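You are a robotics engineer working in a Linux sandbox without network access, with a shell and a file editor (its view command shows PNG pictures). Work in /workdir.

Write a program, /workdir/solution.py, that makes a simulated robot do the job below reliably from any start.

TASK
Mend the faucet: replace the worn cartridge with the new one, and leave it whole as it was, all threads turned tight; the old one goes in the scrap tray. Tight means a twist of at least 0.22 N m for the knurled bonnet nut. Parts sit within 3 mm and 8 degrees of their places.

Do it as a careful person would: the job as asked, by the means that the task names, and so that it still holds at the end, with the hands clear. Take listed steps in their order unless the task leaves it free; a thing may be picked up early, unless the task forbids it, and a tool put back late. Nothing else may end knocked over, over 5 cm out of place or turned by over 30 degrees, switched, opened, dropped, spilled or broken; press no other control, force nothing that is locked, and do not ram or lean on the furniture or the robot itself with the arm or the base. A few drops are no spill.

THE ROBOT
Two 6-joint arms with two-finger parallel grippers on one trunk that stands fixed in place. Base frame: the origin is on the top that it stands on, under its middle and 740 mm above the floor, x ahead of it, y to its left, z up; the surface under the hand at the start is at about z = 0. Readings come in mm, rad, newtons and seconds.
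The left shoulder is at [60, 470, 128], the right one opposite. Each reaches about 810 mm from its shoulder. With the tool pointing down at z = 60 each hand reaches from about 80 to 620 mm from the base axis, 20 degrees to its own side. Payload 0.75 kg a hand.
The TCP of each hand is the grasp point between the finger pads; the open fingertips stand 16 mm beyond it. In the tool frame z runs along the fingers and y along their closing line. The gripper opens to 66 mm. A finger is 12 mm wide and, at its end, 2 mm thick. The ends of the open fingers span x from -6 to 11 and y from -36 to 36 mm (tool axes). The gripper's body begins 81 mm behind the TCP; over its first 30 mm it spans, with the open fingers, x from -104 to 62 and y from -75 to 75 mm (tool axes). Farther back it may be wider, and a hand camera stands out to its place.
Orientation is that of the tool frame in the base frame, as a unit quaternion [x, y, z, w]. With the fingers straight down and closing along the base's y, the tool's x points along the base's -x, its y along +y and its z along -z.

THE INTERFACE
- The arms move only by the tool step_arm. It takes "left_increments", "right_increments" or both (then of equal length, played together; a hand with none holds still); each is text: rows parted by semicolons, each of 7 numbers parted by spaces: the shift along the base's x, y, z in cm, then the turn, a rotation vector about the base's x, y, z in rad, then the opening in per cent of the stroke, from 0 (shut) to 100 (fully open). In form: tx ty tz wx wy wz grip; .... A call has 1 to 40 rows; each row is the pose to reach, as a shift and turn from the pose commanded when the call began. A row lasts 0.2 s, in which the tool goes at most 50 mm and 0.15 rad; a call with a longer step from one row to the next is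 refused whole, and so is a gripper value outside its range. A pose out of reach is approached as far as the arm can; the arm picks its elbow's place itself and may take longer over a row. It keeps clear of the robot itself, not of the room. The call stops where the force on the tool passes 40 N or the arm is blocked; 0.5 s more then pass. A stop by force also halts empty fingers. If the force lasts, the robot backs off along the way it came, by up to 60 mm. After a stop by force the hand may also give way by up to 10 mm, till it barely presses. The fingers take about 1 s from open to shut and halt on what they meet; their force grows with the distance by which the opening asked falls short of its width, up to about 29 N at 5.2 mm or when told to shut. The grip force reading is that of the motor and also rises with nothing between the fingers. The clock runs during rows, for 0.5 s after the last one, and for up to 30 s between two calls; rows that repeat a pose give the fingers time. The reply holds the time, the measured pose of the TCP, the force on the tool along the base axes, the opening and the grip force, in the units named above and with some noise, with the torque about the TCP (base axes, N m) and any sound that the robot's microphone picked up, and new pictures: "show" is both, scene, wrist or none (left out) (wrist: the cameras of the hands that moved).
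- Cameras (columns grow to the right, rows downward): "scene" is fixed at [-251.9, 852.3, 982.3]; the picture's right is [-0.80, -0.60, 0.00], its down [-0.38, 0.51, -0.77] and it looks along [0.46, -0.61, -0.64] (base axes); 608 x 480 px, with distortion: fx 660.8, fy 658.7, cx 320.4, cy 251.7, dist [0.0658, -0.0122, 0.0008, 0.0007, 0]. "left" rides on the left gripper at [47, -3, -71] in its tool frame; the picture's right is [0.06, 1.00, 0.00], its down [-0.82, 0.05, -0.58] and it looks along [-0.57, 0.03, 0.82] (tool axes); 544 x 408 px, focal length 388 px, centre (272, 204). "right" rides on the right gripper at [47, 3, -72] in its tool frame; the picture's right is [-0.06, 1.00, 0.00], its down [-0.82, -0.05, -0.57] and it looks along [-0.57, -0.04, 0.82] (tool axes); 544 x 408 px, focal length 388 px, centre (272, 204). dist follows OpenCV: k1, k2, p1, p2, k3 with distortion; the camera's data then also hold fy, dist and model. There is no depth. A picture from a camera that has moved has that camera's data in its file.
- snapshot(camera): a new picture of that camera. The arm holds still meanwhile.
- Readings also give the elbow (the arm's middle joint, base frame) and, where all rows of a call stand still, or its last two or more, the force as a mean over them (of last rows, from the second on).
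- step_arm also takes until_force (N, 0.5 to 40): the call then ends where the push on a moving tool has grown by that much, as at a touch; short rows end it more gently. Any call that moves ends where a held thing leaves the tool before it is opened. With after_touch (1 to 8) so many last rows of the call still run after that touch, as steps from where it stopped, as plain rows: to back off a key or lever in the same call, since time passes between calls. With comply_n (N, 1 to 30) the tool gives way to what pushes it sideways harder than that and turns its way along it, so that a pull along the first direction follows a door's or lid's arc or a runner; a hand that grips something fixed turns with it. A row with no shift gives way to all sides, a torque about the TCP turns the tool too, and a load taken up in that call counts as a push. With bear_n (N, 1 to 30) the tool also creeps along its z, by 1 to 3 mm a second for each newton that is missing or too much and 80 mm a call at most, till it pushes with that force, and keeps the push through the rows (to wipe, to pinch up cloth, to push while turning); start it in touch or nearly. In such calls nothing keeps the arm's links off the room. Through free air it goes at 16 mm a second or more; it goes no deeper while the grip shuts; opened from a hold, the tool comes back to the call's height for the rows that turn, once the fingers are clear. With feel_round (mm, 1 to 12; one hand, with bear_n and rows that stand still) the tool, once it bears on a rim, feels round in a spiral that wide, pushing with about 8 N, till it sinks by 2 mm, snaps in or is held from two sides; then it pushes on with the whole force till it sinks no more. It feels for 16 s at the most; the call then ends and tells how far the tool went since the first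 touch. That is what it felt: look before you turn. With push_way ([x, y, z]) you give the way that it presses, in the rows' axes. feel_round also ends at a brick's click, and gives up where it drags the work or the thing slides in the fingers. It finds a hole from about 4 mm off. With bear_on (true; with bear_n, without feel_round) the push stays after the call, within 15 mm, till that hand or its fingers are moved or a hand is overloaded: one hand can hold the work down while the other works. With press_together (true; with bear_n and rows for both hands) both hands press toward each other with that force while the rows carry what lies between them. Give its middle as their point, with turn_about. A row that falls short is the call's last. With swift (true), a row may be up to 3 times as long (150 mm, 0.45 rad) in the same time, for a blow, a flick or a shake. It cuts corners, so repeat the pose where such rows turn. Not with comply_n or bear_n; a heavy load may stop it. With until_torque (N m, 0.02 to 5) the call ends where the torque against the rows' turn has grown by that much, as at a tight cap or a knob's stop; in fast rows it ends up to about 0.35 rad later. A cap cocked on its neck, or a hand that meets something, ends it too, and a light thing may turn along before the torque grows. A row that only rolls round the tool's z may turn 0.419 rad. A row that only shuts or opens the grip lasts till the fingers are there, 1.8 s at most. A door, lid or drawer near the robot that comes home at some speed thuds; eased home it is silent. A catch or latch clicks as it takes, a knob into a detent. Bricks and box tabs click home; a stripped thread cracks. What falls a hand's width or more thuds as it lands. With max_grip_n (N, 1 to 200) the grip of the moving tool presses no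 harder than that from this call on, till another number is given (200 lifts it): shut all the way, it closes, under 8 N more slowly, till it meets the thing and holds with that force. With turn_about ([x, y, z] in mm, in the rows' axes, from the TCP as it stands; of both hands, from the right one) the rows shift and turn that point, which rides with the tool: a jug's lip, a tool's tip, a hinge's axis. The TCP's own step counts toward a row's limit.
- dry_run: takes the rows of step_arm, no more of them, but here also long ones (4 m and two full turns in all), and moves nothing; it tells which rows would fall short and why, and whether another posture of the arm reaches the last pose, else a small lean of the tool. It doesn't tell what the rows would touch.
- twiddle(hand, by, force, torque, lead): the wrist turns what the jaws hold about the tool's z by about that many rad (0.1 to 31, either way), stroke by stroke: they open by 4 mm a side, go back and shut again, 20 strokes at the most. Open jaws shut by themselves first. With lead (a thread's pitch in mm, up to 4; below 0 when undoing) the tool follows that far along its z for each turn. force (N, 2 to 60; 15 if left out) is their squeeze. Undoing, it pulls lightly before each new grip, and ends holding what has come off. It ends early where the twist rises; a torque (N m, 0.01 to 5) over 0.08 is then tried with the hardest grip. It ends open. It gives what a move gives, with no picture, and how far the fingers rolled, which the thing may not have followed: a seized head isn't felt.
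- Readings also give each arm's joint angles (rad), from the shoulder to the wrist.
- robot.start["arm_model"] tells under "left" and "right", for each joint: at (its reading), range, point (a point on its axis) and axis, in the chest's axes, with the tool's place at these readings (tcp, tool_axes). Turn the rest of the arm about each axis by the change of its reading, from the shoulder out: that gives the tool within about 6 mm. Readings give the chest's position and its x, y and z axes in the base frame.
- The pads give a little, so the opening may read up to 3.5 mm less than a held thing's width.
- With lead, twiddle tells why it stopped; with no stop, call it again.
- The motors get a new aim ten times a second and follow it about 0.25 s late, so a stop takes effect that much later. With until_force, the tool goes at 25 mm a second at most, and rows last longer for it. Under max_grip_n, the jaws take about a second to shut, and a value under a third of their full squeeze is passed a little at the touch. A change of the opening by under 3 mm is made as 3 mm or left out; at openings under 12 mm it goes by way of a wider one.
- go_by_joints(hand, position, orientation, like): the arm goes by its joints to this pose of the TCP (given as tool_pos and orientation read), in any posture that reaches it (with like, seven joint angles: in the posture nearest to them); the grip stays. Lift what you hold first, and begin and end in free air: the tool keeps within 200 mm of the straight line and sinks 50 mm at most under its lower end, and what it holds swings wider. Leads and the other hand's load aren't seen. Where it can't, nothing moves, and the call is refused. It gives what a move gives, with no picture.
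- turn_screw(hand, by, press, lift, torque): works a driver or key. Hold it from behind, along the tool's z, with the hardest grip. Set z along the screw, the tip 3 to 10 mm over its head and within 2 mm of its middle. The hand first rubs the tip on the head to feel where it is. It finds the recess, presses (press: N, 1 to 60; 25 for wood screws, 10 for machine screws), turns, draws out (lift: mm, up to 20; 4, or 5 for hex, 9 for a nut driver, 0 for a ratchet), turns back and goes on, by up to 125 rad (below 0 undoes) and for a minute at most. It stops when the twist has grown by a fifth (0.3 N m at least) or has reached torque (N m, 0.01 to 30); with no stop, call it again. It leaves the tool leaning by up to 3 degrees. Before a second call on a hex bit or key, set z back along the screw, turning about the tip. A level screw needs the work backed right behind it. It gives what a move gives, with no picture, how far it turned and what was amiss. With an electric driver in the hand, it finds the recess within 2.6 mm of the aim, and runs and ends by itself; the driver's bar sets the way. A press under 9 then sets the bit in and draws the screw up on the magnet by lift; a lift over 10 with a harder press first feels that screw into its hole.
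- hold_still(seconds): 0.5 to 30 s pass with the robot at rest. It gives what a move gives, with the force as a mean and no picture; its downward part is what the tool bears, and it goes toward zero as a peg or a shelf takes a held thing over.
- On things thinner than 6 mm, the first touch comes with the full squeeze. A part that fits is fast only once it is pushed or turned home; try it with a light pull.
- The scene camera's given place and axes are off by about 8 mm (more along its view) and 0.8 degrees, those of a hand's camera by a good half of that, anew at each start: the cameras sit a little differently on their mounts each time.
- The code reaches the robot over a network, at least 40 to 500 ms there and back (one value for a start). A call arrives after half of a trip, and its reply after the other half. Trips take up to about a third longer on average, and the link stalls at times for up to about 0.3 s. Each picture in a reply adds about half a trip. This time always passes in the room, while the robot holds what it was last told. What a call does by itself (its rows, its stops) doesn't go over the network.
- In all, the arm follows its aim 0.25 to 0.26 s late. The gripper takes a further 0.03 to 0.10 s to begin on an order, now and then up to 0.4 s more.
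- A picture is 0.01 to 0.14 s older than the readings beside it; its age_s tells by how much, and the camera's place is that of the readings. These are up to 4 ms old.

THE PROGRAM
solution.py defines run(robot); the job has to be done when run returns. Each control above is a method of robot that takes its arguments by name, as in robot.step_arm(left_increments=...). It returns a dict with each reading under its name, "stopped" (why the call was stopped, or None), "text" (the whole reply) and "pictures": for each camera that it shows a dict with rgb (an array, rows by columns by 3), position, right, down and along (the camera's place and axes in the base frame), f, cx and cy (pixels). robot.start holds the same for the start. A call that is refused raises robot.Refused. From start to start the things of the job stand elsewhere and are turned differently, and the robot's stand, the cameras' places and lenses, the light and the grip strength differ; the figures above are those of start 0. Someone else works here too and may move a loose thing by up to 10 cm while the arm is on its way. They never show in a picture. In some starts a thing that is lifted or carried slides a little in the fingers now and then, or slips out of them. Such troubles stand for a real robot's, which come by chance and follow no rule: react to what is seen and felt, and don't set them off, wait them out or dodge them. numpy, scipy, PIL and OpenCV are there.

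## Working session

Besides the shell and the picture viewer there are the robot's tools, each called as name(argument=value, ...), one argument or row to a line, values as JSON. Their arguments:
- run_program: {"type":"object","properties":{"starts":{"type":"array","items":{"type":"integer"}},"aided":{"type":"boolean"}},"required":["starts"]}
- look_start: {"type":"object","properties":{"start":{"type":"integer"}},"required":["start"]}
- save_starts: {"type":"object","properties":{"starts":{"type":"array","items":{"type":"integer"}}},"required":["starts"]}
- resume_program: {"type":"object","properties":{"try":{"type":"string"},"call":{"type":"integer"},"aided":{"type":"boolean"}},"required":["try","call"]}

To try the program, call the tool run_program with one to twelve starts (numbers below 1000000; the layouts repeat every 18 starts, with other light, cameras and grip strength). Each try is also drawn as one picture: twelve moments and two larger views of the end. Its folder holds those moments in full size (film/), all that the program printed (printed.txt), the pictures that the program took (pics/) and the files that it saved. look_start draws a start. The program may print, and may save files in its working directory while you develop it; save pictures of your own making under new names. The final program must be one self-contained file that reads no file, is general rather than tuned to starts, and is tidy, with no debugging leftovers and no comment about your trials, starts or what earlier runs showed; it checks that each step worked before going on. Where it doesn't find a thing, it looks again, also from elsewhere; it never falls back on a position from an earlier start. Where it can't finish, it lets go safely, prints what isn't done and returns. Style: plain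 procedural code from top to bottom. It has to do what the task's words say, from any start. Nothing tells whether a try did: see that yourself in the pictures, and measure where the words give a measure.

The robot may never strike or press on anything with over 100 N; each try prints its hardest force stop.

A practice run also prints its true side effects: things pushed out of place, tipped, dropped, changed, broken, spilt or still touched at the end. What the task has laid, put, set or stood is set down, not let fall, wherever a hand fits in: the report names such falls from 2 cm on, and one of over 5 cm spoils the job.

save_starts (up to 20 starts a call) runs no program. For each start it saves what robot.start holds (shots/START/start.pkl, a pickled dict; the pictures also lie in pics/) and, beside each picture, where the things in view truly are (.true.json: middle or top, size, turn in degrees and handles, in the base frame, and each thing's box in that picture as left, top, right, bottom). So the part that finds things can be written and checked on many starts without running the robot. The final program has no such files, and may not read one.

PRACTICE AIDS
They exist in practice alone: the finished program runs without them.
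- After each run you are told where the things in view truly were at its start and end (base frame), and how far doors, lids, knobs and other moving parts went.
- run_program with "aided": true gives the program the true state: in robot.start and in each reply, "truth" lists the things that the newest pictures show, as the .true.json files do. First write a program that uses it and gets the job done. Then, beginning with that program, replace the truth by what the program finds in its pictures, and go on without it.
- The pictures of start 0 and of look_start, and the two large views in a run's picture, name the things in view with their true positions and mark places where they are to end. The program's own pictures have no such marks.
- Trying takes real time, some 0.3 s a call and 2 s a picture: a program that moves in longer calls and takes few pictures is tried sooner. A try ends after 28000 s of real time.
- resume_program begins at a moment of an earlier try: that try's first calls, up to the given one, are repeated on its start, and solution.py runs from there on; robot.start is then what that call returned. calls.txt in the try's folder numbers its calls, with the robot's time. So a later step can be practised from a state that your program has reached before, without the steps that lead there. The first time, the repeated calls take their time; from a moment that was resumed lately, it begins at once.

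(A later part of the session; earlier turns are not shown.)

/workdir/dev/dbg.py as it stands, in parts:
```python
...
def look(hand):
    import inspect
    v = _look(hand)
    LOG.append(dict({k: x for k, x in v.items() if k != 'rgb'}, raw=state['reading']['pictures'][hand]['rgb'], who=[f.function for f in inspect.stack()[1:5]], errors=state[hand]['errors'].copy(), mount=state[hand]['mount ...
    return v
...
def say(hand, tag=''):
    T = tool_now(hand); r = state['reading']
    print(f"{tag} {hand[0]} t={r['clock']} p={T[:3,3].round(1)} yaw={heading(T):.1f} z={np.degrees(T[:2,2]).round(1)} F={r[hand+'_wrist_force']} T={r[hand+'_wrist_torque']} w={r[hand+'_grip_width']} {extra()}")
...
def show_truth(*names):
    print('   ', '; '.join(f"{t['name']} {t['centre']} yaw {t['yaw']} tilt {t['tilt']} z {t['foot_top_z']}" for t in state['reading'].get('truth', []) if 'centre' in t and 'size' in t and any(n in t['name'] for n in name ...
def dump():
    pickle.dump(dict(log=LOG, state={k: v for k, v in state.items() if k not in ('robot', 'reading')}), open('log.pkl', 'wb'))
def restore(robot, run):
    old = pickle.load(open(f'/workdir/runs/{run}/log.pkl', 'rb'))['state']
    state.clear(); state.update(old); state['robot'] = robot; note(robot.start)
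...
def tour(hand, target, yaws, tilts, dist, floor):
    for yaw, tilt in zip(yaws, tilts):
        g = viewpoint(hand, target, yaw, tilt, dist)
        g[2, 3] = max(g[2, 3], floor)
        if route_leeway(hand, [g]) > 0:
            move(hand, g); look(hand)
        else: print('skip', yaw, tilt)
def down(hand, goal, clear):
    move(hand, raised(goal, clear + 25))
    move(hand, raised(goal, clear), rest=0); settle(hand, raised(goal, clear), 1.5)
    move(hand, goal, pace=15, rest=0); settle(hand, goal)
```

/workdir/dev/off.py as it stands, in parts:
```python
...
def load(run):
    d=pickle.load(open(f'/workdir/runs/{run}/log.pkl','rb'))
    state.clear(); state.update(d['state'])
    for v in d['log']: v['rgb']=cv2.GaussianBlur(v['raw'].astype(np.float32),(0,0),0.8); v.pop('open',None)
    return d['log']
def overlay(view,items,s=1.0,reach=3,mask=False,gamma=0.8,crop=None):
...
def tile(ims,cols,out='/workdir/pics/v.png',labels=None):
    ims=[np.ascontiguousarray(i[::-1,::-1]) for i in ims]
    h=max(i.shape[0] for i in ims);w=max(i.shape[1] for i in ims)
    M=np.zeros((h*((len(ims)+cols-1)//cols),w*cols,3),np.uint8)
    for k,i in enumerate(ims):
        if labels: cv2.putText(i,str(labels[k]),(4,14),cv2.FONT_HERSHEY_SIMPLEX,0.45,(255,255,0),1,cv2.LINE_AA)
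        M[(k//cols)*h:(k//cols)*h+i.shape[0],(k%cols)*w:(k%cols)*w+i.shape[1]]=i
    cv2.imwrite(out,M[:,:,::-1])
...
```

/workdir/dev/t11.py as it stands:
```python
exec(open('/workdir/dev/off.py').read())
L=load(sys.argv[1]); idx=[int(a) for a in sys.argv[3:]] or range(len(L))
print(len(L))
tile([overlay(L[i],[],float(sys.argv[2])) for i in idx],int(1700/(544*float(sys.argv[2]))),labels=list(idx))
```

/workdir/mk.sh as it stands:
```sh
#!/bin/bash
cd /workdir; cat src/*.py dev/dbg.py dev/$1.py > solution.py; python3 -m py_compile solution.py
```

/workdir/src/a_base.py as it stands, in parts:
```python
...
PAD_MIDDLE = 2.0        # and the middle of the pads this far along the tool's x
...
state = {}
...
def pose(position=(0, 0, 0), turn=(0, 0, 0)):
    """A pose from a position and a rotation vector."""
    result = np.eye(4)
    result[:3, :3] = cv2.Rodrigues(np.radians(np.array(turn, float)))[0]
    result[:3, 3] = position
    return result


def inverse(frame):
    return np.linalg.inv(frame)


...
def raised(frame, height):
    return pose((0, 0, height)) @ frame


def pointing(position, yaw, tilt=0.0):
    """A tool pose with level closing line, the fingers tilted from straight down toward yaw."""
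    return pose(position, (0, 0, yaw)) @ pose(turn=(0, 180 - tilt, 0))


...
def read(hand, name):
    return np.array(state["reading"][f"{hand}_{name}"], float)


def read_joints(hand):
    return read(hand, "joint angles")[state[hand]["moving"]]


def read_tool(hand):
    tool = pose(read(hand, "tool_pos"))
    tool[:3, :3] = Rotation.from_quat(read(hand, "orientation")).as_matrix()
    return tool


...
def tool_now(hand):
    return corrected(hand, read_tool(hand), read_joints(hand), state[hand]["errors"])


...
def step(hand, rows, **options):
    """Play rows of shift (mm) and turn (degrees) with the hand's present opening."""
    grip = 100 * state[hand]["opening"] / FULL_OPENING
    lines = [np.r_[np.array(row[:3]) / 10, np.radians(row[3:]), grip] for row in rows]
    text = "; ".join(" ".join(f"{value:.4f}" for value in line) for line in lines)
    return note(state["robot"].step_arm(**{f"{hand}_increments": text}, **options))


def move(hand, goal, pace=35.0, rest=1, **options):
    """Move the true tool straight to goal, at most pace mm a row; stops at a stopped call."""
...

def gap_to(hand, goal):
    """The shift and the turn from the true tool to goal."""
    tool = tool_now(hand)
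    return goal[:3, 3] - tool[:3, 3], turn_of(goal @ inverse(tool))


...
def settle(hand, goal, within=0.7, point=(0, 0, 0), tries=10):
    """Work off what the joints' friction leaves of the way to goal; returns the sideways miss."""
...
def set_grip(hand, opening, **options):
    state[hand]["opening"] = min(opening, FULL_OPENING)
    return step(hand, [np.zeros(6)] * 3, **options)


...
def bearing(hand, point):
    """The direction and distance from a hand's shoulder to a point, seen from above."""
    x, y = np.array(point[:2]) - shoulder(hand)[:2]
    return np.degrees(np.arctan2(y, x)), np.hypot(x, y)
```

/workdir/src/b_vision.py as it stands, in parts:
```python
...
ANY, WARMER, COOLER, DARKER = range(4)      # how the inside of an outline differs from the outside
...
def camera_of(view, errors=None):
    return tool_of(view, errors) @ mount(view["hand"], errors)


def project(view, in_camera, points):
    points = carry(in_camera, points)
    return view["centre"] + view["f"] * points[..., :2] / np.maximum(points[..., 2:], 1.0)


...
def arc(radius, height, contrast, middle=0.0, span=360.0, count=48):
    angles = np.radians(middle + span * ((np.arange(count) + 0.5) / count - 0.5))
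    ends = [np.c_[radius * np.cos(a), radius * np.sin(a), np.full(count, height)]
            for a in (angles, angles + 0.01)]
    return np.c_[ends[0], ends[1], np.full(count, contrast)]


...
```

resume_program(
  try="013_start4",
  call=133,
  aided=true,
)

```text
start 4: the program ran to its end; ended at 296 s after 26 calls; force stops 0; side effects: none; picture: runs/014_start4/film.png
truly, at the start (base frame, mm): faucet middle [277.0, 62.0, 59.0], turned -56.0 degrees; new cartridge middle [330.0, 356.0, 37.0], turned -140.0 degrees; chrome dome cap middle [306.0, 81.0, 121.0], turned -56.0 degrees; chrome lever handle middle [274.0, 60.0, 150.0], turned -56.0 degrees; white parts tray middle [311.0, 322.0, 8.0], turned -114.0 degrees; faucet leaflet middle [593.0, 187.0, 133.0], turned -98.0 degrees; scrap tray middle [332.0, -322.0, 15.0], turned -101.0 degrees
truly, at the end (base frame, mm): faucet middle [277.0, 62.0, 59.0], turned -56.0 degrees; new cartridge middle [330.0, 356.0, 37.0], turned -140.0 degrees; knurled bonnet nut middle [306.0, 81.0, 118.0], turned -178.0 degrees; chrome dome cap middle [361.0, 194.0, 14.0], turned -39.0 degrees; chrome lever handle middle [165.0, 198.0, 13.0], turned -101.0 degrees; worn cartridge middle [305.0, 81.0, 118.0], turned -56.0 degrees; scrap tray top [332.0, -322.0, 4.0], turned -101.0 degrees; white parts tray middle [311.0, 322.0, 8.0], turned -114.0 degrees; faucet leaflet middle [593.0, 187.0, 133.0], turned -98.0 degrees; scrap tray middle [332.0, -322.0, 15.0], turned -101.0 degrees
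[ 1.    0.35  1.42  0.04  1.33 -2.13]
gripped l t=271.0 p=[304.2  88.6 125. ] yaw=-177.3 z=[0.4 0.1] F=[-0.6, 0.4, 2.0] T=[0.06, -0.02, -0.1] w=45.4 
 l t=273.9 p=[304.1  88.5 124.9] yaw=-153.8 z=[1.4 0.7] F=[1.2, -2.6, 7.0] T=[0.36, 0.34, -0.1] w=45.4 
 l t=275.2 p=[303.8  88.3 124.6] yaw=-129.6 z=[2.8 1.2] F=[-0.2, 0.2, 4.4] T=[0.42, 0.55, -0.13] w=45.4 
    faucet [277.0, 62.0, 59.0] yaw -56.0 tilt 0 z [0.0, 117.0]; knurled bonnet nut [306.0, 81.0, 117.0] yaw -9.0 tilt 0 z [109.0, 125.0]; worn cartridge [305.0, 81.0, 118.0] yaw -56.0 tilt 0 z [85.0, 151.0]
 l t=278.1 p=[303.7  88.1 124.3] yaw=-105.4 z=[3.1 2.1] F=[-1.7, 3.2, -1.0] T=[0.08, 0.61, -0.13] w=45.5 
 l t=279.5 p=[304.   87.7 124.1] yaw=-81.5 z=[3.4 3.5] F=[-1.6, 3.5, -0.5] T=[-0.16, 0.76, -0.12] w=45.7 
    faucet [277.0, 62.0, 59.0] yaw -56.0 tilt 0 z [0.0, 117.0]; knurled bonnet nut [306.0, 81.0, 117.0] yaw 39.0 tilt 0 z [109.0, 125.0]; worn cartridge [305.0, 81.0, 118.0] yaw -56.0 tilt 0 z [85.0, 151.0]
 l t=282.4 p=[304.1  87.7 124.5] yaw=-57.4 z=[3.  4.8] F=[-2.7, 4.0, -0.5] T=[-0.5, 0.62, -0.13] w=45.9 
 l t=283.8 p=[304.1  87.6 125. ] yaw=-33.7 z=[2.4 6.3] F=[-3.4, 5.5, -0.3] T=[-0.61, 0.33, -0.15] w=46.1 
    faucet [277.0, 62.0, 59.0] yaw -56.0 tilt 0 z [0.0, 117.0]; knurled bonnet nut [306.0, 81.0, 118.0] yaw 86.0 tilt 0 z [110.0, 126.0]; worn cartridge [305.0, 81.0, 118.0] yaw -56.0 tilt 0 z [85.0, 151.0]
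 l t=286.7 p=[304.1  87.3 125.2] yaw=-9.5 z=[1.5 6.8] F=[-2.7, 5.3, -0.5] T=[-0.66, 0.03, -0.12] w=46.1 
 l t=288.0 p=[304.2  87.  125.4] yaw=14.7 z=[0.3 7.2] F=[-2.4, 6.1, -0.4] T=[-0.13, -0.09, -0.1] w=46.1 
    faucet [277.0, 62.0, 59.0] yaw -56.0 tilt 0 z [0.0, 117.0]; knurled bonnet nut [306.0, 81.0, 118.0] yaw 135.0 tilt 0 z [110.0, 126.0]; worn cartridge [305.0, 81.0, 118.0] yaw -56.0 tilt 0 z [85.0, 151.0]
 l t=290.9 p=[304.4  86.9 125.3] yaw=38.5 z=[-1.2  6.5] F=[-0.5, 0.9, 0.2] T=[0.29, 0.1, -0.15] w=45.9 
 l t=292.3 p=[304.6  86.7 125.2] yaw=62.6 z=[-2.2  5.8] F=[3.2, -4.0, 3.0] T=[0.06, 0.09, -0.14] w=45.7 
    faucet [277.0, 62.0, 59.0] yaw -56.0 tilt 0 z [0.0, 117.0]; knurled bonnet nut [306.0, 81.0, 118.0] yaw -178.0 tilt 0 z [110.0, 126.0]; worn cartridge [305.0, 81.0, 118.0] yaw -56.0 tilt 0 z [85.0, 151.0]
 l t=295.6 p=[303.3  86.1 125.4] yaw=62.8 z=[-2.6  5.6] F=[0.3, -1.6, 1.6] T=[-0.07, -0.08, 0.0] w=59.8 
[1.01 0.43 1.3  0.03 1.48 2.07]
```

```bash
cd /workdir && python3 - <<'EOF'
s=open('src/a_base.py').read()
s=s.replace('''def gap_to(hand''','''def roll(hand, angle, rise=0.0, pace=8.0, **options):
    """Turn the last joint alone, anticlockwise seen from above, and lift the hand meanwhile."""
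    count = int(abs(angle) / pace) + 1
    whole = np.r_[0, 0, rise, -read_tool(hand)[:3, 2] * angle]
    return step(hand, [whole * (k + 1) / count for k in range(count)], **options)


def gap_to(hand''')
open('src/a_base.py','w').write(s)
EOF
cat > dev/e10.py <<'EOF'
def run(robot):
    restore(robot, '013_start4')
    hand = 'left'; F = state[hand]['faucet']
    o = bearing(hand, F[:2, 3])[0]
    try:
        z = 127
        g = pointing(F[:3, 3] + [0, 0, z], o - 150)
        down(hand, g, 30)
        for k in range(9):
            set_grip(hand, 0); say(hand, 'gripped')
            if k == 0:
                for j in range(8): roll(hand, 3); say(hand)
                roll(hand, 276, 1.25); say(hand)
            else:
                roll(hand, 300, 1.25); say(hand)
            z0 = tool_now(hand)[2, 3]
            step(hand, [[0, 0, 3, 0, 0, 0], [0, 0, 6, 0, 0, 0]]); say(hand, 'pull')
            look(hand); show_truth('nut', 'faucet', 'worn')
            if tool_now(hand)[2, 3] - z0 > 2.5: break
            step(hand, [[0, 0, -6, 0, 0, 0]])
            set_grip(hand, 60)
            z += 1.25
            roll(hand, -300, pace=23); settle(hand, raised(g, z - 127))
        print(read_joints(hand))
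    finally:
        dump()
EOF
./mk.sh e10
```

```text
(no output)
```

resume_program(
  try="013_start4",
  call=133,
  aided=true,
)

```text
start 4: the program ran to its end; ended at 411 s after 72 calls; force stops 0; side effects: wj bonnet is still touched; picture: runs/015_start4/film.png
truly, at the start (base frame, mm): faucet middle [277.0, 62.0, 59.0], turned -56.0 degrees; new cartridge middle [330.0, 356.0, 37.0], turned -140.0 degrees; chrome dome cap middle [306.0, 81.0, 121.0], turned -56.0 degrees; chrome lever handle middle [274.0, 60.0, 150.0], turned -56.0 degrees; white parts tray middle [311.0, 322.0, 8.0], turned -114.0 degrees; faucet leaflet middle [593.0, 187.0, 133.0], turned -98.0 degrees; scrap tray middle [332.0, -322.0, 15.0], turned -101.0 degrees
truly, at the end (base frame, mm): faucet middle [277.0, 62.0, 59.0], turned -56.0 degrees; new cartridge middle [330.0, 356.0, 37.0], turned -140.0 degrees; knurled bonnet nut middle [306.0, 82.0, 125.0], turned -62.0 degrees; chrome dome cap middle [361.0, 194.0, 14.0], turned -39.0 degrees; chrome lever handle middle [165.0, 198.0, 13.0], turned -101.0 degrees; worn cartridge middle [305.0, 81.0, 118.0], turned -56.0 degrees; scrap tray top [332.0, -322.0, 4.0], turned -101.0 degrees; white parts tray middle [311.0, 322.0, 8.0], turned -114.0 degrees; faucet leaflet middle [593.0, 187.0, 133.0], turned -98.0 degrees; scrap tray middle [332.0, -322.0, 15.0], turned -101.0 degrees
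.8 
pull l t=312.2 p=[304.8  87.2 130. ] yaw=92.3 z=[-2.   0.1] F=[0.3, 1.5, -13.8] T=[-0.34, -0.26, 0.01] w=44.8 
    faucet [277.0, 62.0, 59.0] yaw -56.0 tilt 0 z [0.0, 117.0]; knurled bonnet nut [306.0, 82.0, 120.0] yaw -177.0 tilt 0 z [111.0, 128.0]; worn cartridge [305.0, 81.0, 118.0] yaw -56.0 tilt 0 z [85.0, 151.0]
gripped l t=330.2 p=[306.   88.2 128.6] yaw=153.2 z=[0.4 0.3] F=[2.8, -3.2, -0.7] T=[0.02, 0.05, -0.09] w=44.8 
 l t=338.8 p=[305.1  87.5 129.1] yaw=92.7 z=[-1.8  0.7] F=[4.4, -5.0, -1.1] T=[0.03, 0.3, -0.1] w=45.0 
pull l t=340.1 p=[305.1  87.5 129.2] yaw=92.8 z=[-1.8  0.7] F=[0.2, -1.5, -6.4] T=[-0.27, -0.13, -0.06] w=44.8 
    faucet [277.0, 62.0, 59.0] yaw -56.0 tilt 0 z [0.0, 117.0]; knurled bonnet nut [306.0, 82.0, 121.0] yaw 119.0 tilt 0 z [113.0, 129.0]; worn cartridge [305.0, 81.0, 118.0] yaw -56.0 tilt 0 z [85.0, 151.0]
gripped l t=353.5 p=[305.5  88.4 130.6] yaw=152.3 z=[0.2 0.4] F=[4.3, -4.4, 0.5] T=[0.29, -0.05, -0.04] w=45.4 
 l t=362.0 p=[305.1  87.1 133.9] yaw=92.0 z=[-2.2  0.2] F=[3.1, -5.0, 0.9] T=[0.05, 0.1, -0.07] w=45.5 
pull l t=363.4 p=[304.9  87.5 134.3] yaw=92.1 z=[-2.2  0.3] F=[2.8, -3.6, -4.8] T=[-0.19, -0.13, -0.09] w=45.5 
    faucet [277.0, 62.0, 59.0] yaw -56.0 tilt 0 z [0.0, 117.0]; knurled bonnet nut [306.0, 82.0, 124.0] yaw 58.0 tilt 4 z [114.0, 134.0]; worn cartridge [305.0, 81.0, 118.0] yaw -56.0 tilt 0 z [85.0, 151.0]
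gripped l t=375.6 p=[304.7  88.6 132.4] yaw=152.1 z=[-0.3  0.2] F=[4.3, -5.7, 0.0] T=[0.0, 0.05, 0.0] w=44.6 
 l t=384.2 p=[304.9  88.  132.9] yaw=91.5 z=[-2.4  1. ] F=[5.1, -4.3, 0.3] T=[0.05, -0.06, -0.11] w=44.8 
pull l t=385.5 p=[304.4  88.3 135. ] yaw=91.8 z=[-2.4  0.8] F=[3.6, -3.0, -4.9] T=[-0.07, -0.18, -0.09] w=44.8 
    faucet [277.0, 62.0, 59.0] yaw -56.0 tilt 0 z [0.0, 117.0]; knurled bonnet nut [306.0, 82.0, 124.0] yaw -1.0 tilt 0 z [116.0, 132.0]; worn cartridge [305.0, 81.0, 118.0] yaw -56.0 tilt 0 z [85.0, 151.0]
gripped l t=399.4 p=[305.5  88.1 133.2] yaw=152.2 z=[0.2 0.8] F=[5.0, -4.5, -0.8] T=[0.16, -0.05, -0.1] w=44.8 
 l t=407.9 p=[305.1  87.1 134. ] yaw=91.6 z=[-2.1  0.8] F=[5.7, -7.2, -0.6] T=[0.04, 0.03, -0.07] w=44.8 
pull l t=409.3 p=[305.2  87.7 136.2] yaw=92.0 z=[-2.1  1. ] F=[3.8, -2.4, -5.5] T=[-0.14, -0.08, -0.05] w=44.8 
    faucet [277.0, 62.0, 59.0] yaw -56.0 tilt 0 z [0.0, 117.0]; knurled bonnet nut [306.0, 82.0, 125.0] yaw -62.0 tilt 3 z [115.0, 134.0]; worn cartridge [305.0, 81.0, 118.0] yaw -56.0 tilt 0 z [85.0, 151.0]
[0.99 0.38 1.36 0.06 1.41 2.56]
```

```bash
cd /workdir && cat runs/015_start4/printed.txt | cut -c1-220
```

```text
gripped l t=270.2 p=[304.6  88.3 125.5] yaw=152.5 z=[ 0.2 -0.1] F=[-1.2, 0.2, 1.8] T=[0.11, -0.1, 0.05] w=44.8 
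 l t=271.4 p=[304.6  88.3 125.6] yaw=154.9 z=[ 0.1 -0.1] F=[-1.1, -0.6, 2.7] T=[0.18, 0.03, -0.1] w=44.8 
 l t=272.5 p=[304.6  88.3 125.5] yaw=158.1 z=[0.1 0.1] F=[0.6, -1.8, 4.9] T=[0.27, 0.09, -0.1] w=44.8 
 l t=273.8 p=[304.7  88.2 125.5] yaw=160.8 z=[0.2 0. ] F=[-0.1, -1.4, 5.0] T=[0.38, 0.07, -0.1] w=44.8 
 l t=275.0 p=[304.7  88.2 125.5] yaw=163.9 z=[0.3 0. ] F=[1.1, -2.2, 5.3] T=[0.26, 0.13, -0.12] w=44.8 
 l t=276.1 p=[304.7  88.3 125.5] yaw=167.3 z=[0.2 0. ] F=[0.9, -2.1, 5.0] T=[0.3, 0.11, -0.12] w=44.8 
 l t=277.2 p=[304.7  88.3 125.5] yaw=169.8 z=[ 0.3 -0. ] F=[-0.5, -0.7, 3.4] T=[0.25, 0.01, -0.11] w=44.8 
 l t=278.4 p=[304.7  88.4 125.5] yaw=173.2 z=[ 0.3 -0. ] F=[-2.5, 4.5, 1.0] T=[-0.43, -0.1, -0.11] w=44.8 
 l t=279.6 p=[304.7  88.3 125.6] yaw=176.0 z=[0.2 0.1] F=[-1.0, 1.3, 2.8] T=[-0.34, -0.03, -0.1] w=44.8 
 l t=287.5 p=[304.7  87.8 125.9] yaw=92.1 z=[-1.   0.2] F=[2.0, -2.6, 7.3] T=[0.08, 0.27, -0.08] w=44.8 
pull l t=288.8 p=[304.6  87.8 126. ] yaw=92.4 z=[-1.   0.2] F=[1.2, -1.6, -4.8] T=[-0.14, 0.01, -0.1] w=44.8 
    faucet [277.0, 62.0, 59.0] yaw -56.0 tilt 0 z [0.0, 117.0]; knurled bonnet nut [306.0, 81.0, 118.0] yaw -115.0 tilt 0 z [110.0, 126.0]; worn cartridge [305.0, 81.0, 118.0] yaw -56.0 tilt 0 z [85.0, 151.0]
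gripped l t=302.3 p=[305.4  88.  128. ] yaw=152.2 z=[0.2 0.3] F=[4.8, -5.5, -0.2] T=[0.24, -0.06, 0.08] w=44.8 
 l t=310.9 p=[304.8  86.6 130. ] yaw=91.8 z=[-2.  -0.1] F=[5.9, -7.5, 1.5] T=[0.05, 0.36, -0.14] w=44.8 
pull l t=312.2 p=[304.8  87.2 130. ] yaw=92.3 z=[-2.   0.1] F=[0.3, 1.5, -13.8] T=[-0.34, -0.26, 0.01] w=44.8 
    faucet [277.0, 62.0, 59.0] yaw -56.0 tilt 0 z [0.0, 117.0]; knurled bonnet nut [306.0, 82.0, 120.0] yaw -177.0 tilt 0 z [111.0, 128.0]; worn cartridge [305.0, 81.0, 118.0] yaw -56.0 tilt 0 z [85.0, 151.0]
gripped l t=330.2 p=[306.   88.2 128.6] yaw=153.2 z=[0.4 0.3] F=[2.8, -3.2, -0.7] T=[0.02, 0.05, -0.09] w=44.8 
 l t=338.8 p=[305.1  87.5 129.1] yaw=92.7 z=[-1.8  0.7] F=[4.4, -5.0, -1.1] T=[0.03, 0.3, -0.1] w=45.0 
pull l t=340.1 p=[305.1  87.5 129.2] yaw=92.8 z=[-1.8  0.7] F=[0.2, -1.5, -6.4] T=[-0.27, -0.13, -0.06] w=44.8 
    faucet [277.0, 62.0, 59.0] yaw -56.0 tilt 0 z [0.0, 117.0]; knurled bonnet nut [306.0, 82.0, 121.0] yaw 119.0 tilt 0 z [113.0, 129.0]; worn cartridge [305.0, 81.0, 118.0] yaw -56.0 tilt 0 z [85.0, 151.0]
gripped l t=353.5 p=[305.5  88.4 130.6] yaw=152.3 z=[0.2 0.4] F=[4.3, -4.4, 0.5] T=[0.29, -0.05, -0.04] w=45.4 
 l t=362.0 p=[305.1  87.1 133.9] yaw=92.0 z=[-2.2  0.2] F=[3.1, -5.0, 0.9] T=[0.05, 0.1, -0.07] w=45.5 
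pull l t=363.4 p=[304.9  87.5 134.3] yaw=92.1 z=[-2.2  0.3] F=[2.8, -3.6, -4.8] T=[-0.19, -0.13, -0.09] w=45.5 
    faucet [277.0, 62.0, 59.0] yaw -56.0 tilt 0 z [0.0, 117.0]; knurled bonnet nut [306.0, 82.0, 124.0] yaw 58.0 tilt 4 z [114.0, 134.0]; worn cartridge [305.0, 81.0, 118.0] yaw -56.0 tilt 0 z [85.0, 151.0]
gripped l t=375.6 p=[304.7  88.6 132.4] yaw=152.1 z=[-0.3  0.2] F=[4.3, -5.7, 0.0] T=[0.0, 0.05, 0.0] w=44.6 
 l t=384.2 p=[304.9  88.  132.9] yaw=91.5 z=[-2.4  1. ] F=[5.1, -4.3, 0.3] T=[0.05, -0.06, -0.11] w=44.8 
pull l t=385.5 p=[304.4  88.3 135. ] yaw=91.8 z=[-2.4  0.8] F=[3.6, -3.0, -4.9] T=[-0.07, -0.18, -0.09] w=44.8 
    faucet [277.0, 62.0, 59.0] yaw -56.0 tilt 0 z [0.0, 117.0]; knurled bonnet nut [306.0, 82.0, 124.0] yaw -1.0 tilt 0 z [116.0, 132.0]; worn cartridge [305.0, 81.0, 118.0] yaw -56.0 tilt 0 z [85.0, 151.0]
gripped l t=399.4 p=[305.5  88.1 133.2] yaw=152.2 z=[0.2 0.8] F=[5.0, -4.5, -0.8] T=[0.16, -0.05, -0.1] w=44.8 
 l t=407.9 p=[305.1  87.1 134. ] yaw=91.6 z=[-2.1  0.8] F=[5.7, -7.2, -0.6] T=[0.04, 0.03, -0.07] w=44.8 
pull l t=409.3 p=[305.2  87.7 136.2] yaw=92.0 z=[-2.1  1. ] F=[3.8, -2.4, -5.5] T=[-0.14, -0.08, -0.05] w=44.8 
    faucet [277.0, 62.0, 59.0] yaw -56.0 tilt 0 z [0.0, 117.0]; knurled bonnet nut [306.0, 82.0, 125.0] yaw -62.0 tilt 3 z [115.0, 134.0]; worn cartridge [305.0, 81.0, 118.0] yaw -56.0 tilt 0 z [85.0, 151.0]
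[0.99 0.38 1.36 0.06 1.41 2.56]
```

```bash
cd /workdir && tail -1 runs/015_start4/calls.txt && cat > dev/e11.py <<'EOF'
def put_down(hand, spot):
    move(hand, raised(spot, 8), rest=0); settle(hand, raised(spot, 8), 2)
    for k in range(10):
        step(hand, [[0, 0, -2.5, 0, 0, 0]] * 3); say(hand)
        if read(hand, 'wrist_force')[2] > 7: break
    set_grip(hand, 66); move(hand, raised(spot, 70))
def run(robot):
    restore(robot, '015_start4')
    hand = 'left'; F = state[hand]['faucet']
    o = bearing(hand, F[:2, 3])[0]
    try:
        g = pointing(F[:3, 3] + [0, 0, 135], 92)
        move(hand, raised(g, 15), pace=3); say(hand); look(hand); show_truth('nut', 'faucet', 'worn')
        move(hand, raised(g, 45), pace=5); say(hand); look(hand); show_truth('nut', 'faucet', 'worn')
        g = pointing(F[:3, 3] + [0, 0, 185], o)
        move(hand, g); look(hand)
        spot = pointing((110, 270, 18), -70)
        move(hand, raised(spot, 170)); move(hand, raised(spot, 30)); look(hand)
        put_down(hand, spot); look(hand); show_truth('nut')
        tour(hand, (110, 270, 10), (-70, -20, -100), (0, 0, 20), 170, 70)
        move(hand, raised(spot, 190))
        tour(hand, F[:3, 3] + [0, 0, 125], (o + 90, o + 45, o, o, o - 60), (0, 0, -10, 30, 0), 150, 172)
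        g = pointing(F[:3, 3] + [0, 0, 139], o) @ pose((-PAD_MIDDLE, 0, 0))
        down(hand, g, 30); set_grip(hand, 0); say(hand, 'gripped'); look(hand)
        for k in range(6):
            step(hand, [[0, 0, 2, 0, 0, 0], [0, 0, 4, 0, 0, 0]]); say(hand)
        move(hand, raised(g, 45), pace=4); say(hand); look(hand); show_truth('faucet', 'worn')
        move(hand, raised(g, 70)); look(hand)
        spot = pointing((420, 110, 55), o)
        move(hand, raised(spot, 150)); move(hand, raised(spot, 30)); look(hand)
        put_down(hand, spot); look(hand); show_truth('worn')
        move(hand, raised(spot, 130))
        tour(hand, F[:3, 3] + [0, 0, 110], (o + 90, o + 45, o, o, o - 60), (0, 0, -20, 30, 0), 150, 150)
        move(hand, raised(pointing((300, 300, 200), -40), 0))
        tour(hand, (330, 356, 40), (-140 + 90, -140 + 180, -140 + 135, -100, -50), (0, 0, -20, 0, 25), 160, 95)
        show_truth('')
    finally:
        dump()
EOF
./mk.sh e11
```

```text
205 410.6 s step_arm
```

resume_program(
  try="015_start4",
  call=205,
  aided=true,
)

```text
start 4: the program ran to its end; ended at 589 s after 92 calls; force stops 0; side effects: none; picture: runs/016_start4/film.png
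truly, at the start (base frame, mm): faucet middle [277.0, 62.0, 59.0], turned -56.0 degrees; new cartridge middle [330.0, 356.0, 37.0], turned -140.0 degrees; chrome dome cap middle [306.0, 81.0, 121.0], turned -56.0 degrees; chrome lever handle middle [274.0, 60.0, 150.0], turned -56.0 degrees; white parts tray middle [311.0, 322.0, 8.0], turned -114.0 degrees; faucet leaflet middle [593.0, 187.0, 133.0], turned -98.0 degrees; scrap tray middle [332.0, -322.0, 15.0], turned -101.0 degrees
truly, at the end (base frame, mm): faucet middle [276.0, 64.0, 59.0], turned -55.0 degrees; new cartridge middle [330.0, 356.0, 37.0], turned -140.0 degrees; knurled bonnet nut middle [113.0, 262.0, 8.0], turned 136.0 degrees; chrome dome cap middle [361.0, 194.0, 14.0], turned -39.0 degrees; chrome lever handle middle [165.0, 198.0, 13.0], turned -101.0 degrees; worn cartridge middle [421.0, 106.0, 33.0], turned -67.0 degrees; scrap tray top [332.0, -322.0, 4.0], turned -101.0 degrees; white parts tray middle [311.0, 322.0, 8.0], turned -114.0 degrees; scrap tray middle [332.0, -322.0, 15.0], turned -101.0 degrees; faucet leaflet middle [593.0, 187.0, 133.0], turned -98.0 degrees
1 z=[0.1 0.1] F=[1.0, -0.5, 2.1] T=[0.08, -0.02, -0.05] w=44.8 
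 l t=438.1 p=[109.2 270.7  20. ] yaw=-70.1 z=[0.1 0.1] F=[-0.4, -0.5, 5.4] T=[0.1, 0.12, -0.02] w=44.8 
 l t=439.6 p=[109.6 270.1  19.3] yaw=-70.1 z=[ 0.1 -0. ] F=[-0.4, 3.0, 15.4] T=[0.21, 0.16, -0.05] w=44.8 
    knurled bonnet nut [113.0, 262.0, 8.0] yaw 136.0 tilt 0 z [0.0, 16.0]
gripped l t=500.2 p=[306.5  85.9 137.4] yaw=-57.1 z=[-0.1  0.2] F=[2.2, -2.2, 0.2] T=[0.13, 0.07, -0.03] w=21.6 
 l t=503.1 p=[306.3  86.  137.4] yaw=-57.1 z=[-0.   0.1] F=[-0.3, 1.2, -6.6] T=[-0.12, -0.12, 0.04] w=21.6 
 l t=504.4 p=[306.3  86.  137.5] yaw=-57.1 z=[-0.1  0.2] F=[-2.5, 2.3, -13.2] T=[-0.4, -0.27, -0.02] w=21.6 
 l t=505.8 p=[305.8  86.5 138.4] yaw=-57.2 z=[-0.4  0.6] F=[-1.7, 4.7, -16.4] T=[-0.35, -0.23, 0.07] w=21.6 
 l t=507.1 p=[305.3  87.8 139.3] yaw=-57.2 z=[-0.6  1.1] F=[-3.0, 5.2, -17.9] T=[-0.35, -0.24, -0.02] w=21.6 
 l t=508.4 p=[305.3  88.6 142.3] yaw=-57.0 z=[-0.8  1.2] F=[-2.2, 4.4, -18.4] T=[-0.33, -0.25, 0.03] w=21.6 
 l t=509.8 p=[305.4  88.5 146.3] yaw=-57.0 z=[-1.   1.3] F=[-2.5, 4.8, -18.0] T=[-0.27, -0.19, 0.02] w=21.6 
 l t=513.0 p=[307.5  81.7 192. ] yaw=-57.3 z=[ 0.3 -0.7] F=[0.9, 0.3, -4.2] T=[-0.08, -0.04, 0.03] w=21.6 
    faucet [276.0, 64.0, 59.0] yaw -55.0 tilt 0 z [0.0, 117.0]; worn cartridge [306.0, 77.0, 173.0] yaw -56.0 tilt 0 z [140.0, 206.0]
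 l t=525.7 p=[419.1 109.7  60.8] yaw=-57.6 z=[-0.   0.1] F=[0.7, 0.2, 2.1] T=[0.05, 0.09, -0.02] w=21.6 
 l t=527.2 p=[419.2 109.9  57.8] yaw=-57.6 z=[-0.   0.1] F=[1.0, 1.2, 1.0] T=[0.07, 0.06, -0.02] w=21.6 
 l t=528.8 p=[417.7 110.8  53.4] yaw=-57.6 z=[-0.1  0.1] F=[1.4, -1.7, 3.7] T=[0.03, 0.0, 0.08] w=21.6 
 l t=530.3 p=[418.1 110.4  53.4] yaw=-57.6 z=[ 0.  -0.1] F=[1.9, -1.4, 6.9] T=[0.1, 0.08, 0.03] w=21.6 
 l t=531.9 p=[418.4 110.3  53.3] yaw=-57.8 z=[ 0.  -0.1] F=[0.9, -2.6, 8.7] T=[0.09, 0.12, 0.03] w=21.6 
    worn cartridge [421.0, 106.0, 33.0] yaw -67.0 tilt 0 z [0.0, 66.0]
    faucet [276.0, 64.0, 59.0] yaw -55.0 tilt 0 z [0.0, 117.0]; new cartridge [330.0, 356.0, 37.0] yaw -140.0 tilt 0 z [4.0, 70.0]; knurled bonnet nut [113.0, 262.0, 8.0] yaw 136.0 tilt 0 z [0.0, 16.0]; chrome dome cap [361.0, 194.0, 14.0] yaw -39.0 tilt 0 z [0.0, 28.0]; chrome lever handle [165.0, 198.0, 13.0] yaw -101.0 tilt 0 z [0.0, 26.0]; worn cartridge [421.0, 106.0, 33.0] yaw -67.0 tilt 0 z [0.0, 66.0]; white parts tray [311.0, 322.0, 8.0] yaw -114.0 tilt 0 z [0.0, 16.0]; scrap tray [332.0, -322.0, 15.0] yaw -101.0 tilt 0 z [0.0, 30.0]
```

```bash
cd /workdir && head -9 runs/016_start4/printed.txt | cut -c1-250; tail -1 runs/016_start4/calls.txt; python3 dev/t11.py 016_start4 0.6
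```

```text
 l t=413.0 p=[302.7  88.  152.3] yaw=92.1 z=[-0.2  0.2] F=[3.7, -4.9, -1.1] T=[0.02, 0.07, -0.05] w=44.8 
    faucet [277.0, 62.0, 59.0] yaw -56.0 tilt 0 z [0.0, 117.0]; knurled bonnet nut [304.0, 82.0, 141.0] yaw -62.0 tilt 1 z [132.0, 150.0]; worn cartridge [305.0, 81.0, 118.0] yaw -56.0 tilt 0 z [85.0, 151.0]
 l t=417.0 p=[303.7  85.8 180.5] yaw=92.2 z=[-0.2  0. ] F=[-1.8, 1.2, -3.2] T=[-0.08, -0.05, 0.03] w=44.8 
    faucet [277.0, 62.0, 59.0] yaw -56.0 tilt 0 z [0.0, 117.0]; knurled bonnet nut [305.0, 80.0, 169.0] yaw -62.0 tilt 1 z [161.0, 178.0]; worn cartridge [305.0, 81.0, 118.0] yaw -56.0 tilt 0 z [85.0, 151.0]
 l t=435.0 p=[109.5 270.   24. ] yaw=-70.1 z=[0.  0.2] F=[-0.5, -1.2, 1.2] T=[0.06, -0.05, 0.0] w=44.8 
 l t=436.5 p=[109.5 270.3  22.1] yaw=-70.1 z=[0.1 0.1] F=[1.0, -0.5, 2.1] T=[0.08, -0.02, -0.05] w=44.8 
 l t=438.1 p=[109.2 270.7  20. ] yaw=-70.1 z=[0.1 0.1] F=[-0.4, -0.5, 5.4] T=[0.1, 0.12, -0.02] w=44.8 
 l t=439.6 p=[109.6 270.1  19.3] yaw=-70.1 z=[ 0.1 -0. ] F=[-0.4, 3.0, 15.4] T=[0.21, 0.16, -0.05] w=44.8 
    knurled bonnet nut [113.0, 262.0, 8.0] yaw 136.0 tilt 0 z [0.0, 16.0]
297 588.4 s step_arm
28
```

View /workdir/pics/v.png

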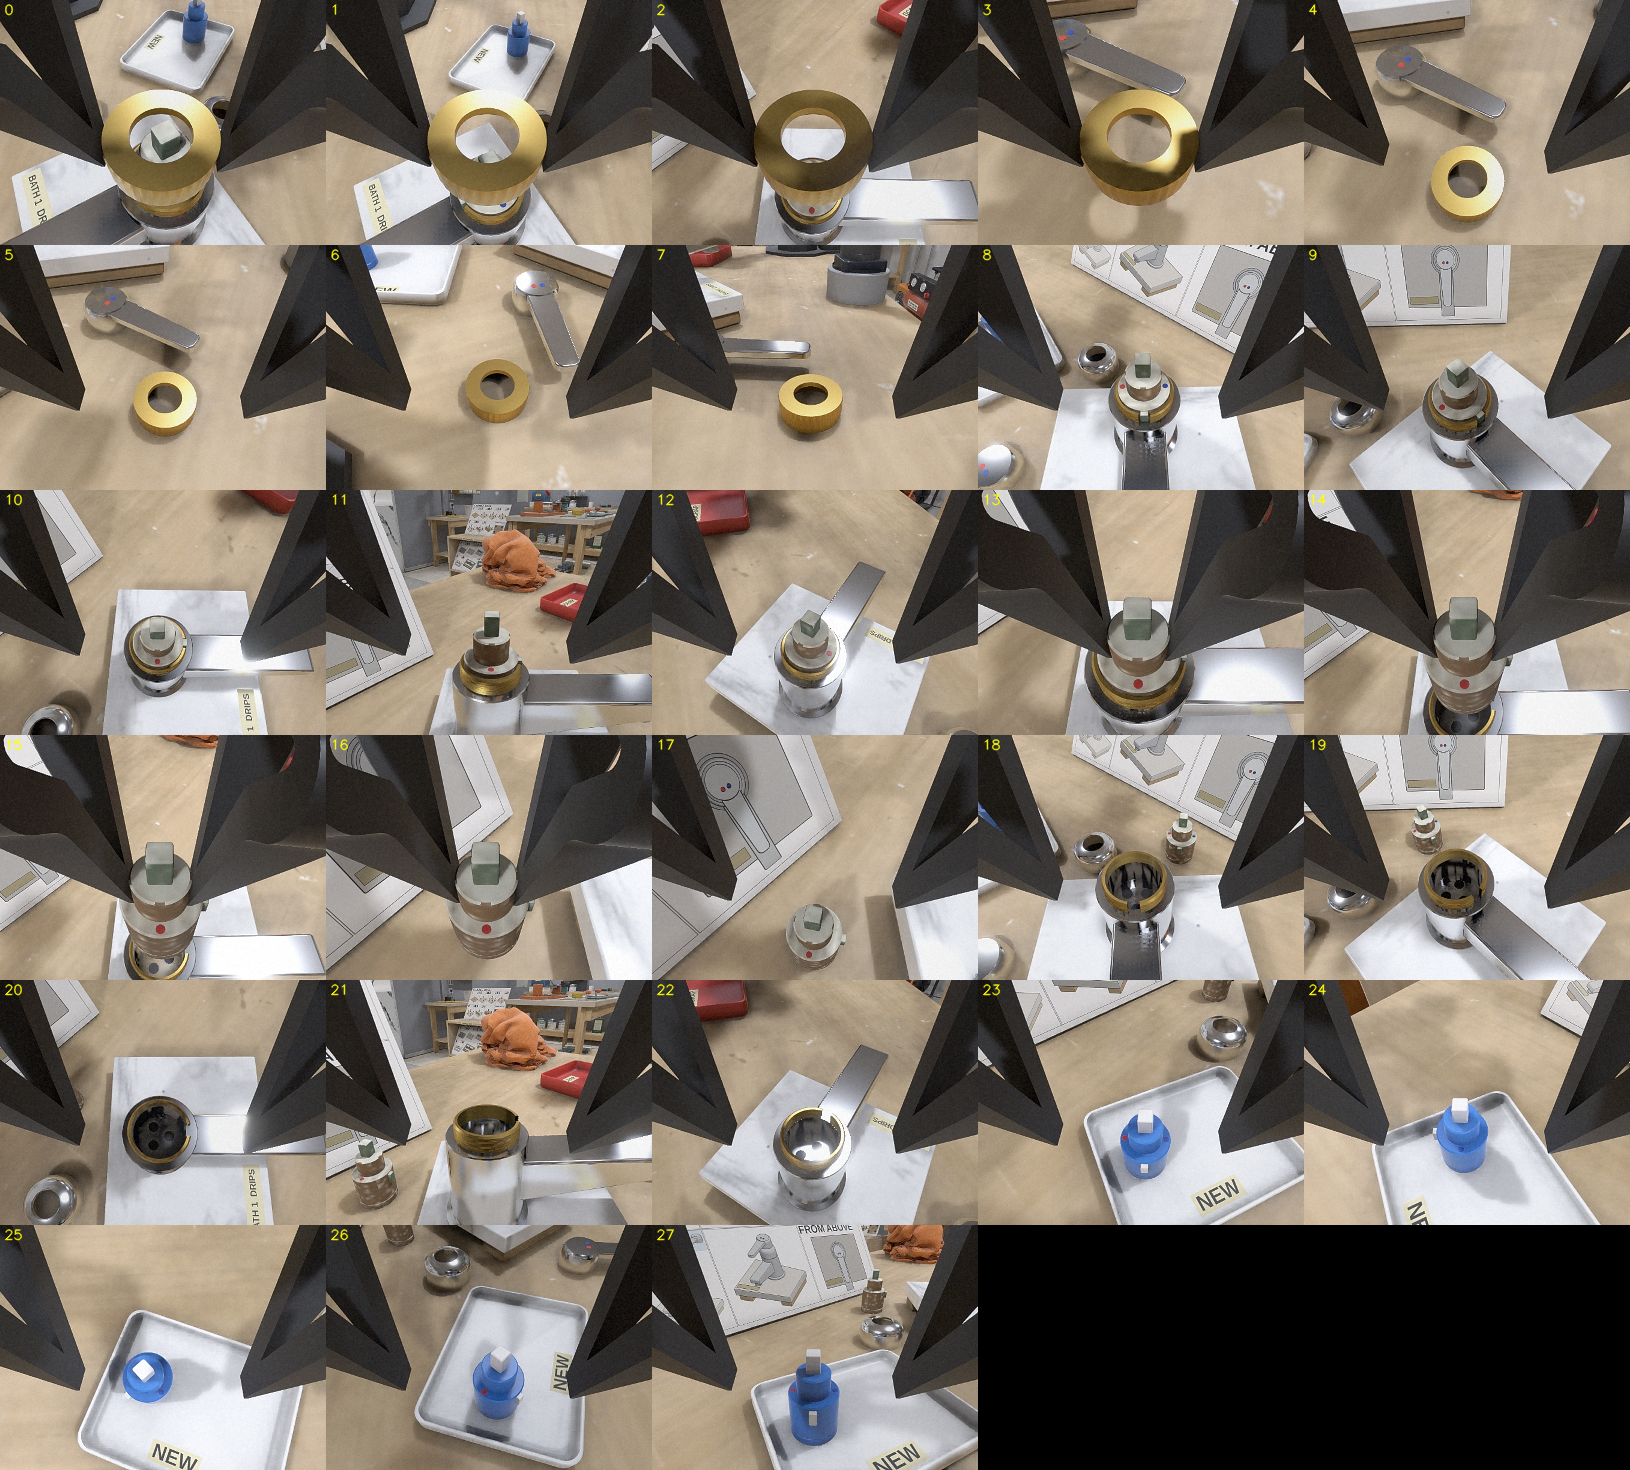

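```bash
cd /workdir && cat > dev/e12.py <<'EOF'
def run(robot):
    restore(robot, '013_start4')
    hand = 'left'; F = state[hand]['faucet']
    o = bearing(hand, F[:2, 3])[0]
    try:
        g = pointing(F[:3, 3] + [0, 0, 127], o)
        down(hand, g, 30)
        set_grip(hand, 0); say(hand, 'gripped')
        for k in range(9):
            step(hand, [[0, 0, 2, 0, 0, 0], [0, 0, 4, 0, 0, 0]]); look(hand); say(hand); show_truth('nut', 'faucet')
    finally:
        dump()
EOF
./mk.sh e12
```

```text
(no output)
```

resume_program(
  try="013_start4",
  call=133,
  aided=true,
)

```text
start 4: the program ran to its end; ended at 306 s after 35 calls; force stops 0; side effects: wj bonnet is still touched; picture: runs/017_start4/film.png
truly, at the start (base frame, mm): faucet middle [277.0, 62.0, 59.0], turned -56.0 degrees; new cartridge middle [330.0, 356.0, 37.0], turned -140.0 degrees; chrome dome cap middle [306.0, 81.0, 121.0], turned -56.0 degrees; chrome lever handle middle [274.0, 60.0, 150.0], turned -56.0 degrees; white parts tray middle [311.0, 322.0, 8.0], turned -114.0 degrees; faucet leaflet middle [593.0, 187.0, 133.0], turned -98.0 degrees; scrap tray middle [332.0, -322.0, 15.0], turned -101.0 degrees
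truly, at the end (base frame, mm): faucet middle [276.0, 70.0, 69.0], turned -55.0 degrees; new cartridge middle [330.0, 356.0, 37.0], turned -140.0 degrees; knurled bonnet nut middle [302.0, 87.0, 129.0], turned -57.0 degrees; chrome dome cap middle [361.0, 194.0, 14.0], turned -39.0 degrees; chrome lever handle middle [165.0, 198.0, 13.0], turned -101.0 degrees; worn cartridge middle [301.0, 86.0, 130.0], turned -55.0 degrees; scrap tray top [332.0, -322.0, 4.0], turned -101.0 degrees; white parts tray middle [311.0, 322.0, 8.0], turned -114.0 degrees; faucet leaflet middle [593.0, 187.0, 133.0], turned -98.0 degrees; scrap tray middle [332.0, -322.0, 15.0], turned -101.0 degrees
gripped l t=279.6 p=[305.5  86.8 125.7] yaw=-57.6 z=[0.4 0.4] F=[1.4, -0.6, 1.3] T=[-0.07, 0.01, -0.04] w=44.8 
 l t=282.3 p=[305.4  86.8 125.8] yaw=-57.6 z=[0.3 0.4] F=[1.6, -1.2, -4.6] T=[-0.28, -0.2, -0.02] w=44.8 
    faucet [277.0, 62.0, 59.0] yaw -56.0 tilt 0 z [0.0, 117.0]; knurled bonnet nut [306.0, 81.0, 117.0] yaw -56.0 tilt 0 z [109.0, 125.0]
 l t=285.2 p=[304.9  89.8 125.9] yaw=-57.4 z=[-0.2  1.2] F=[-2.2, 3.9, -11.3] T=[-0.34, -0.06, 0.06] w=44.8 
    faucet [276.0, 64.0, 59.0] yaw -55.0 tilt 0 z [0.0, 117.0]; knurled bonnet nut [305.0, 85.0, 117.0] yaw -56.0 tilt 0 z [109.0, 125.0]
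 l t=288.1 p=[303.9  91.4 126.5] yaw=-57.3 z=[-0.5  1.7] F=[-3.6, 5.4, -14.2] T=[-0.3, -0.18, 0.05] w=44.8 
    faucet [276.0, 66.0, 59.0] yaw -54.0 tilt 0 z [0.0, 118.0]; knurled bonnet nut [305.0, 86.0, 117.0] yaw -56.0 tilt 0 z [109.0, 126.0]
 l t=291.1 p=[303.3  92.2 127.1] yaw=-57.4 z=[-0.7  2. ] F=[-3.2, 6.5, -14.7] T=[-0.27, -0.27, 0.08] w=44.8 
    faucet [276.0, 66.0, 59.0] yaw -54.0 tilt 0 z [0.0, 118.0]; knurled bonnet nut [304.0, 87.0, 118.0] yaw -56.0 tilt 0 z [110.0, 126.0]
 l t=294.0 p=[302.4  94.1 127.6] yaw=-57.4 z=[-0.9  2.7] F=[-5.1, 7.1, -19.0] T=[-0.14, -0.43, 0.04] w=44.8 
    faucet [275.0, 69.0, 59.0] yaw -54.0 tilt 1 z [0.0, 119.0]; knurled bonnet nut [303.0, 89.0, 118.0] yaw -56.0 tilt 1 z [110.0, 127.0]
 l t=296.9 p=[301.5  92.8 130.9] yaw=-57.5 z=[-1.   2.9] F=[-5.6, 8.1, -23.7] T=[-0.12, -0.32, -0.03] w=44.8 
    faucet [275.0, 69.0, 61.0] yaw -54.0 tilt 3 z [-1.0, 124.0]; knurled bonnet nut [302.0, 88.0, 121.0] yaw -57.0 tilt 3 z [112.0, 130.0]
 l t=299.8 p=[301.7  92.5 134.9] yaw=-57.6 z=[-1.   2.9] F=[-4.9, 10.3, -25.6] T=[-0.1, -0.33, -0.09] w=45.0 
    faucet [276.0, 70.0, 64.0] yaw -54.0 tilt 4 z [-2.0, 129.0]; knurled bonnet nut [302.0, 88.0, 124.0] yaw -57.0 tilt 4 z [114.0, 134.0]
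 l t=302.8 p=[301.8  92.2 137.1] yaw=-57.5 z=[-1.2  3.1] F=[-4.9, 8.3, -26.3] T=[-0.08, -0.39, -0.03] w=45.0 
    faucet [276.0, 70.0, 66.0] yaw -54.0 tilt 4 z [0.0, 132.0]; knurled bonnet nut [302.0, 88.0, 127.0] yaw -57.0 tilt 4 z [117.0, 137.0]
 l t=305.7 p=[301.7  92.2 140.1] yaw=-57.5 z=[-1.2  3.3] F=[-4.0, 7.8, -25.1] T=[-0.05, -0.4, -0.08] w=45.0 
    faucet [276.0, 70.0, 69.0] yaw -55.0 tilt 4 z [2.0, 135.0]; knurled bonnet nut [302.0, 87.0, 129.0] yaw -57.0 tilt 4 z [119.0, 139.0]
```

```bash
cd /workdir && cat > dev/t12.py <<'EOF'
exec(open('/workdir/dev/off.py').read())
def zoom(v,items,centre,half=70,s=3,reach=0):
    T=inverse(camera_of(v)); c=project(v,T,centre)
    x0,y0=int(np.clip(c[0]-half,0,544-2*half)),int(np.clip(c[1]-half,0,408-2*half))
    return overlay(v,[(sh,T@P) for sh,P in items],s,reach,crop=(x0,y0,x0+2*half,y0+2*half))
def rings(*rz): return lambda eye:(np.vstack([arc(r,z,ANY,count=36) for r,z in rz]),[])
if __name__=='__main__':
    L=load('016_start4'); F=state['left']['faucet']
    ims=[]
    sh=rings((17.5,121),(11,137),(20,117),(25.5,107))
    for i in (8,10,11,12): ims.append(zoom(L[i],[(sh,F)],F[:3,3]+[0,0,125],75,2.7))
    F2=pose((-0.7,2,0))@F
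    sh=rings((18,117),(20,117),(25.5,107))
    for i in (18,20,21,22): ims.append(zoom(L[i],[(sh,F2)],F[:3,3]+[0,0,112],75,2.7))
    for i in (23,24,26,27): ims.append(zoom(L[i],[],np.array([328,362,40]),75,2.7))
    tile(ims,4)
EOF
python3 dev/t12.py
```

```text
(no output)
```

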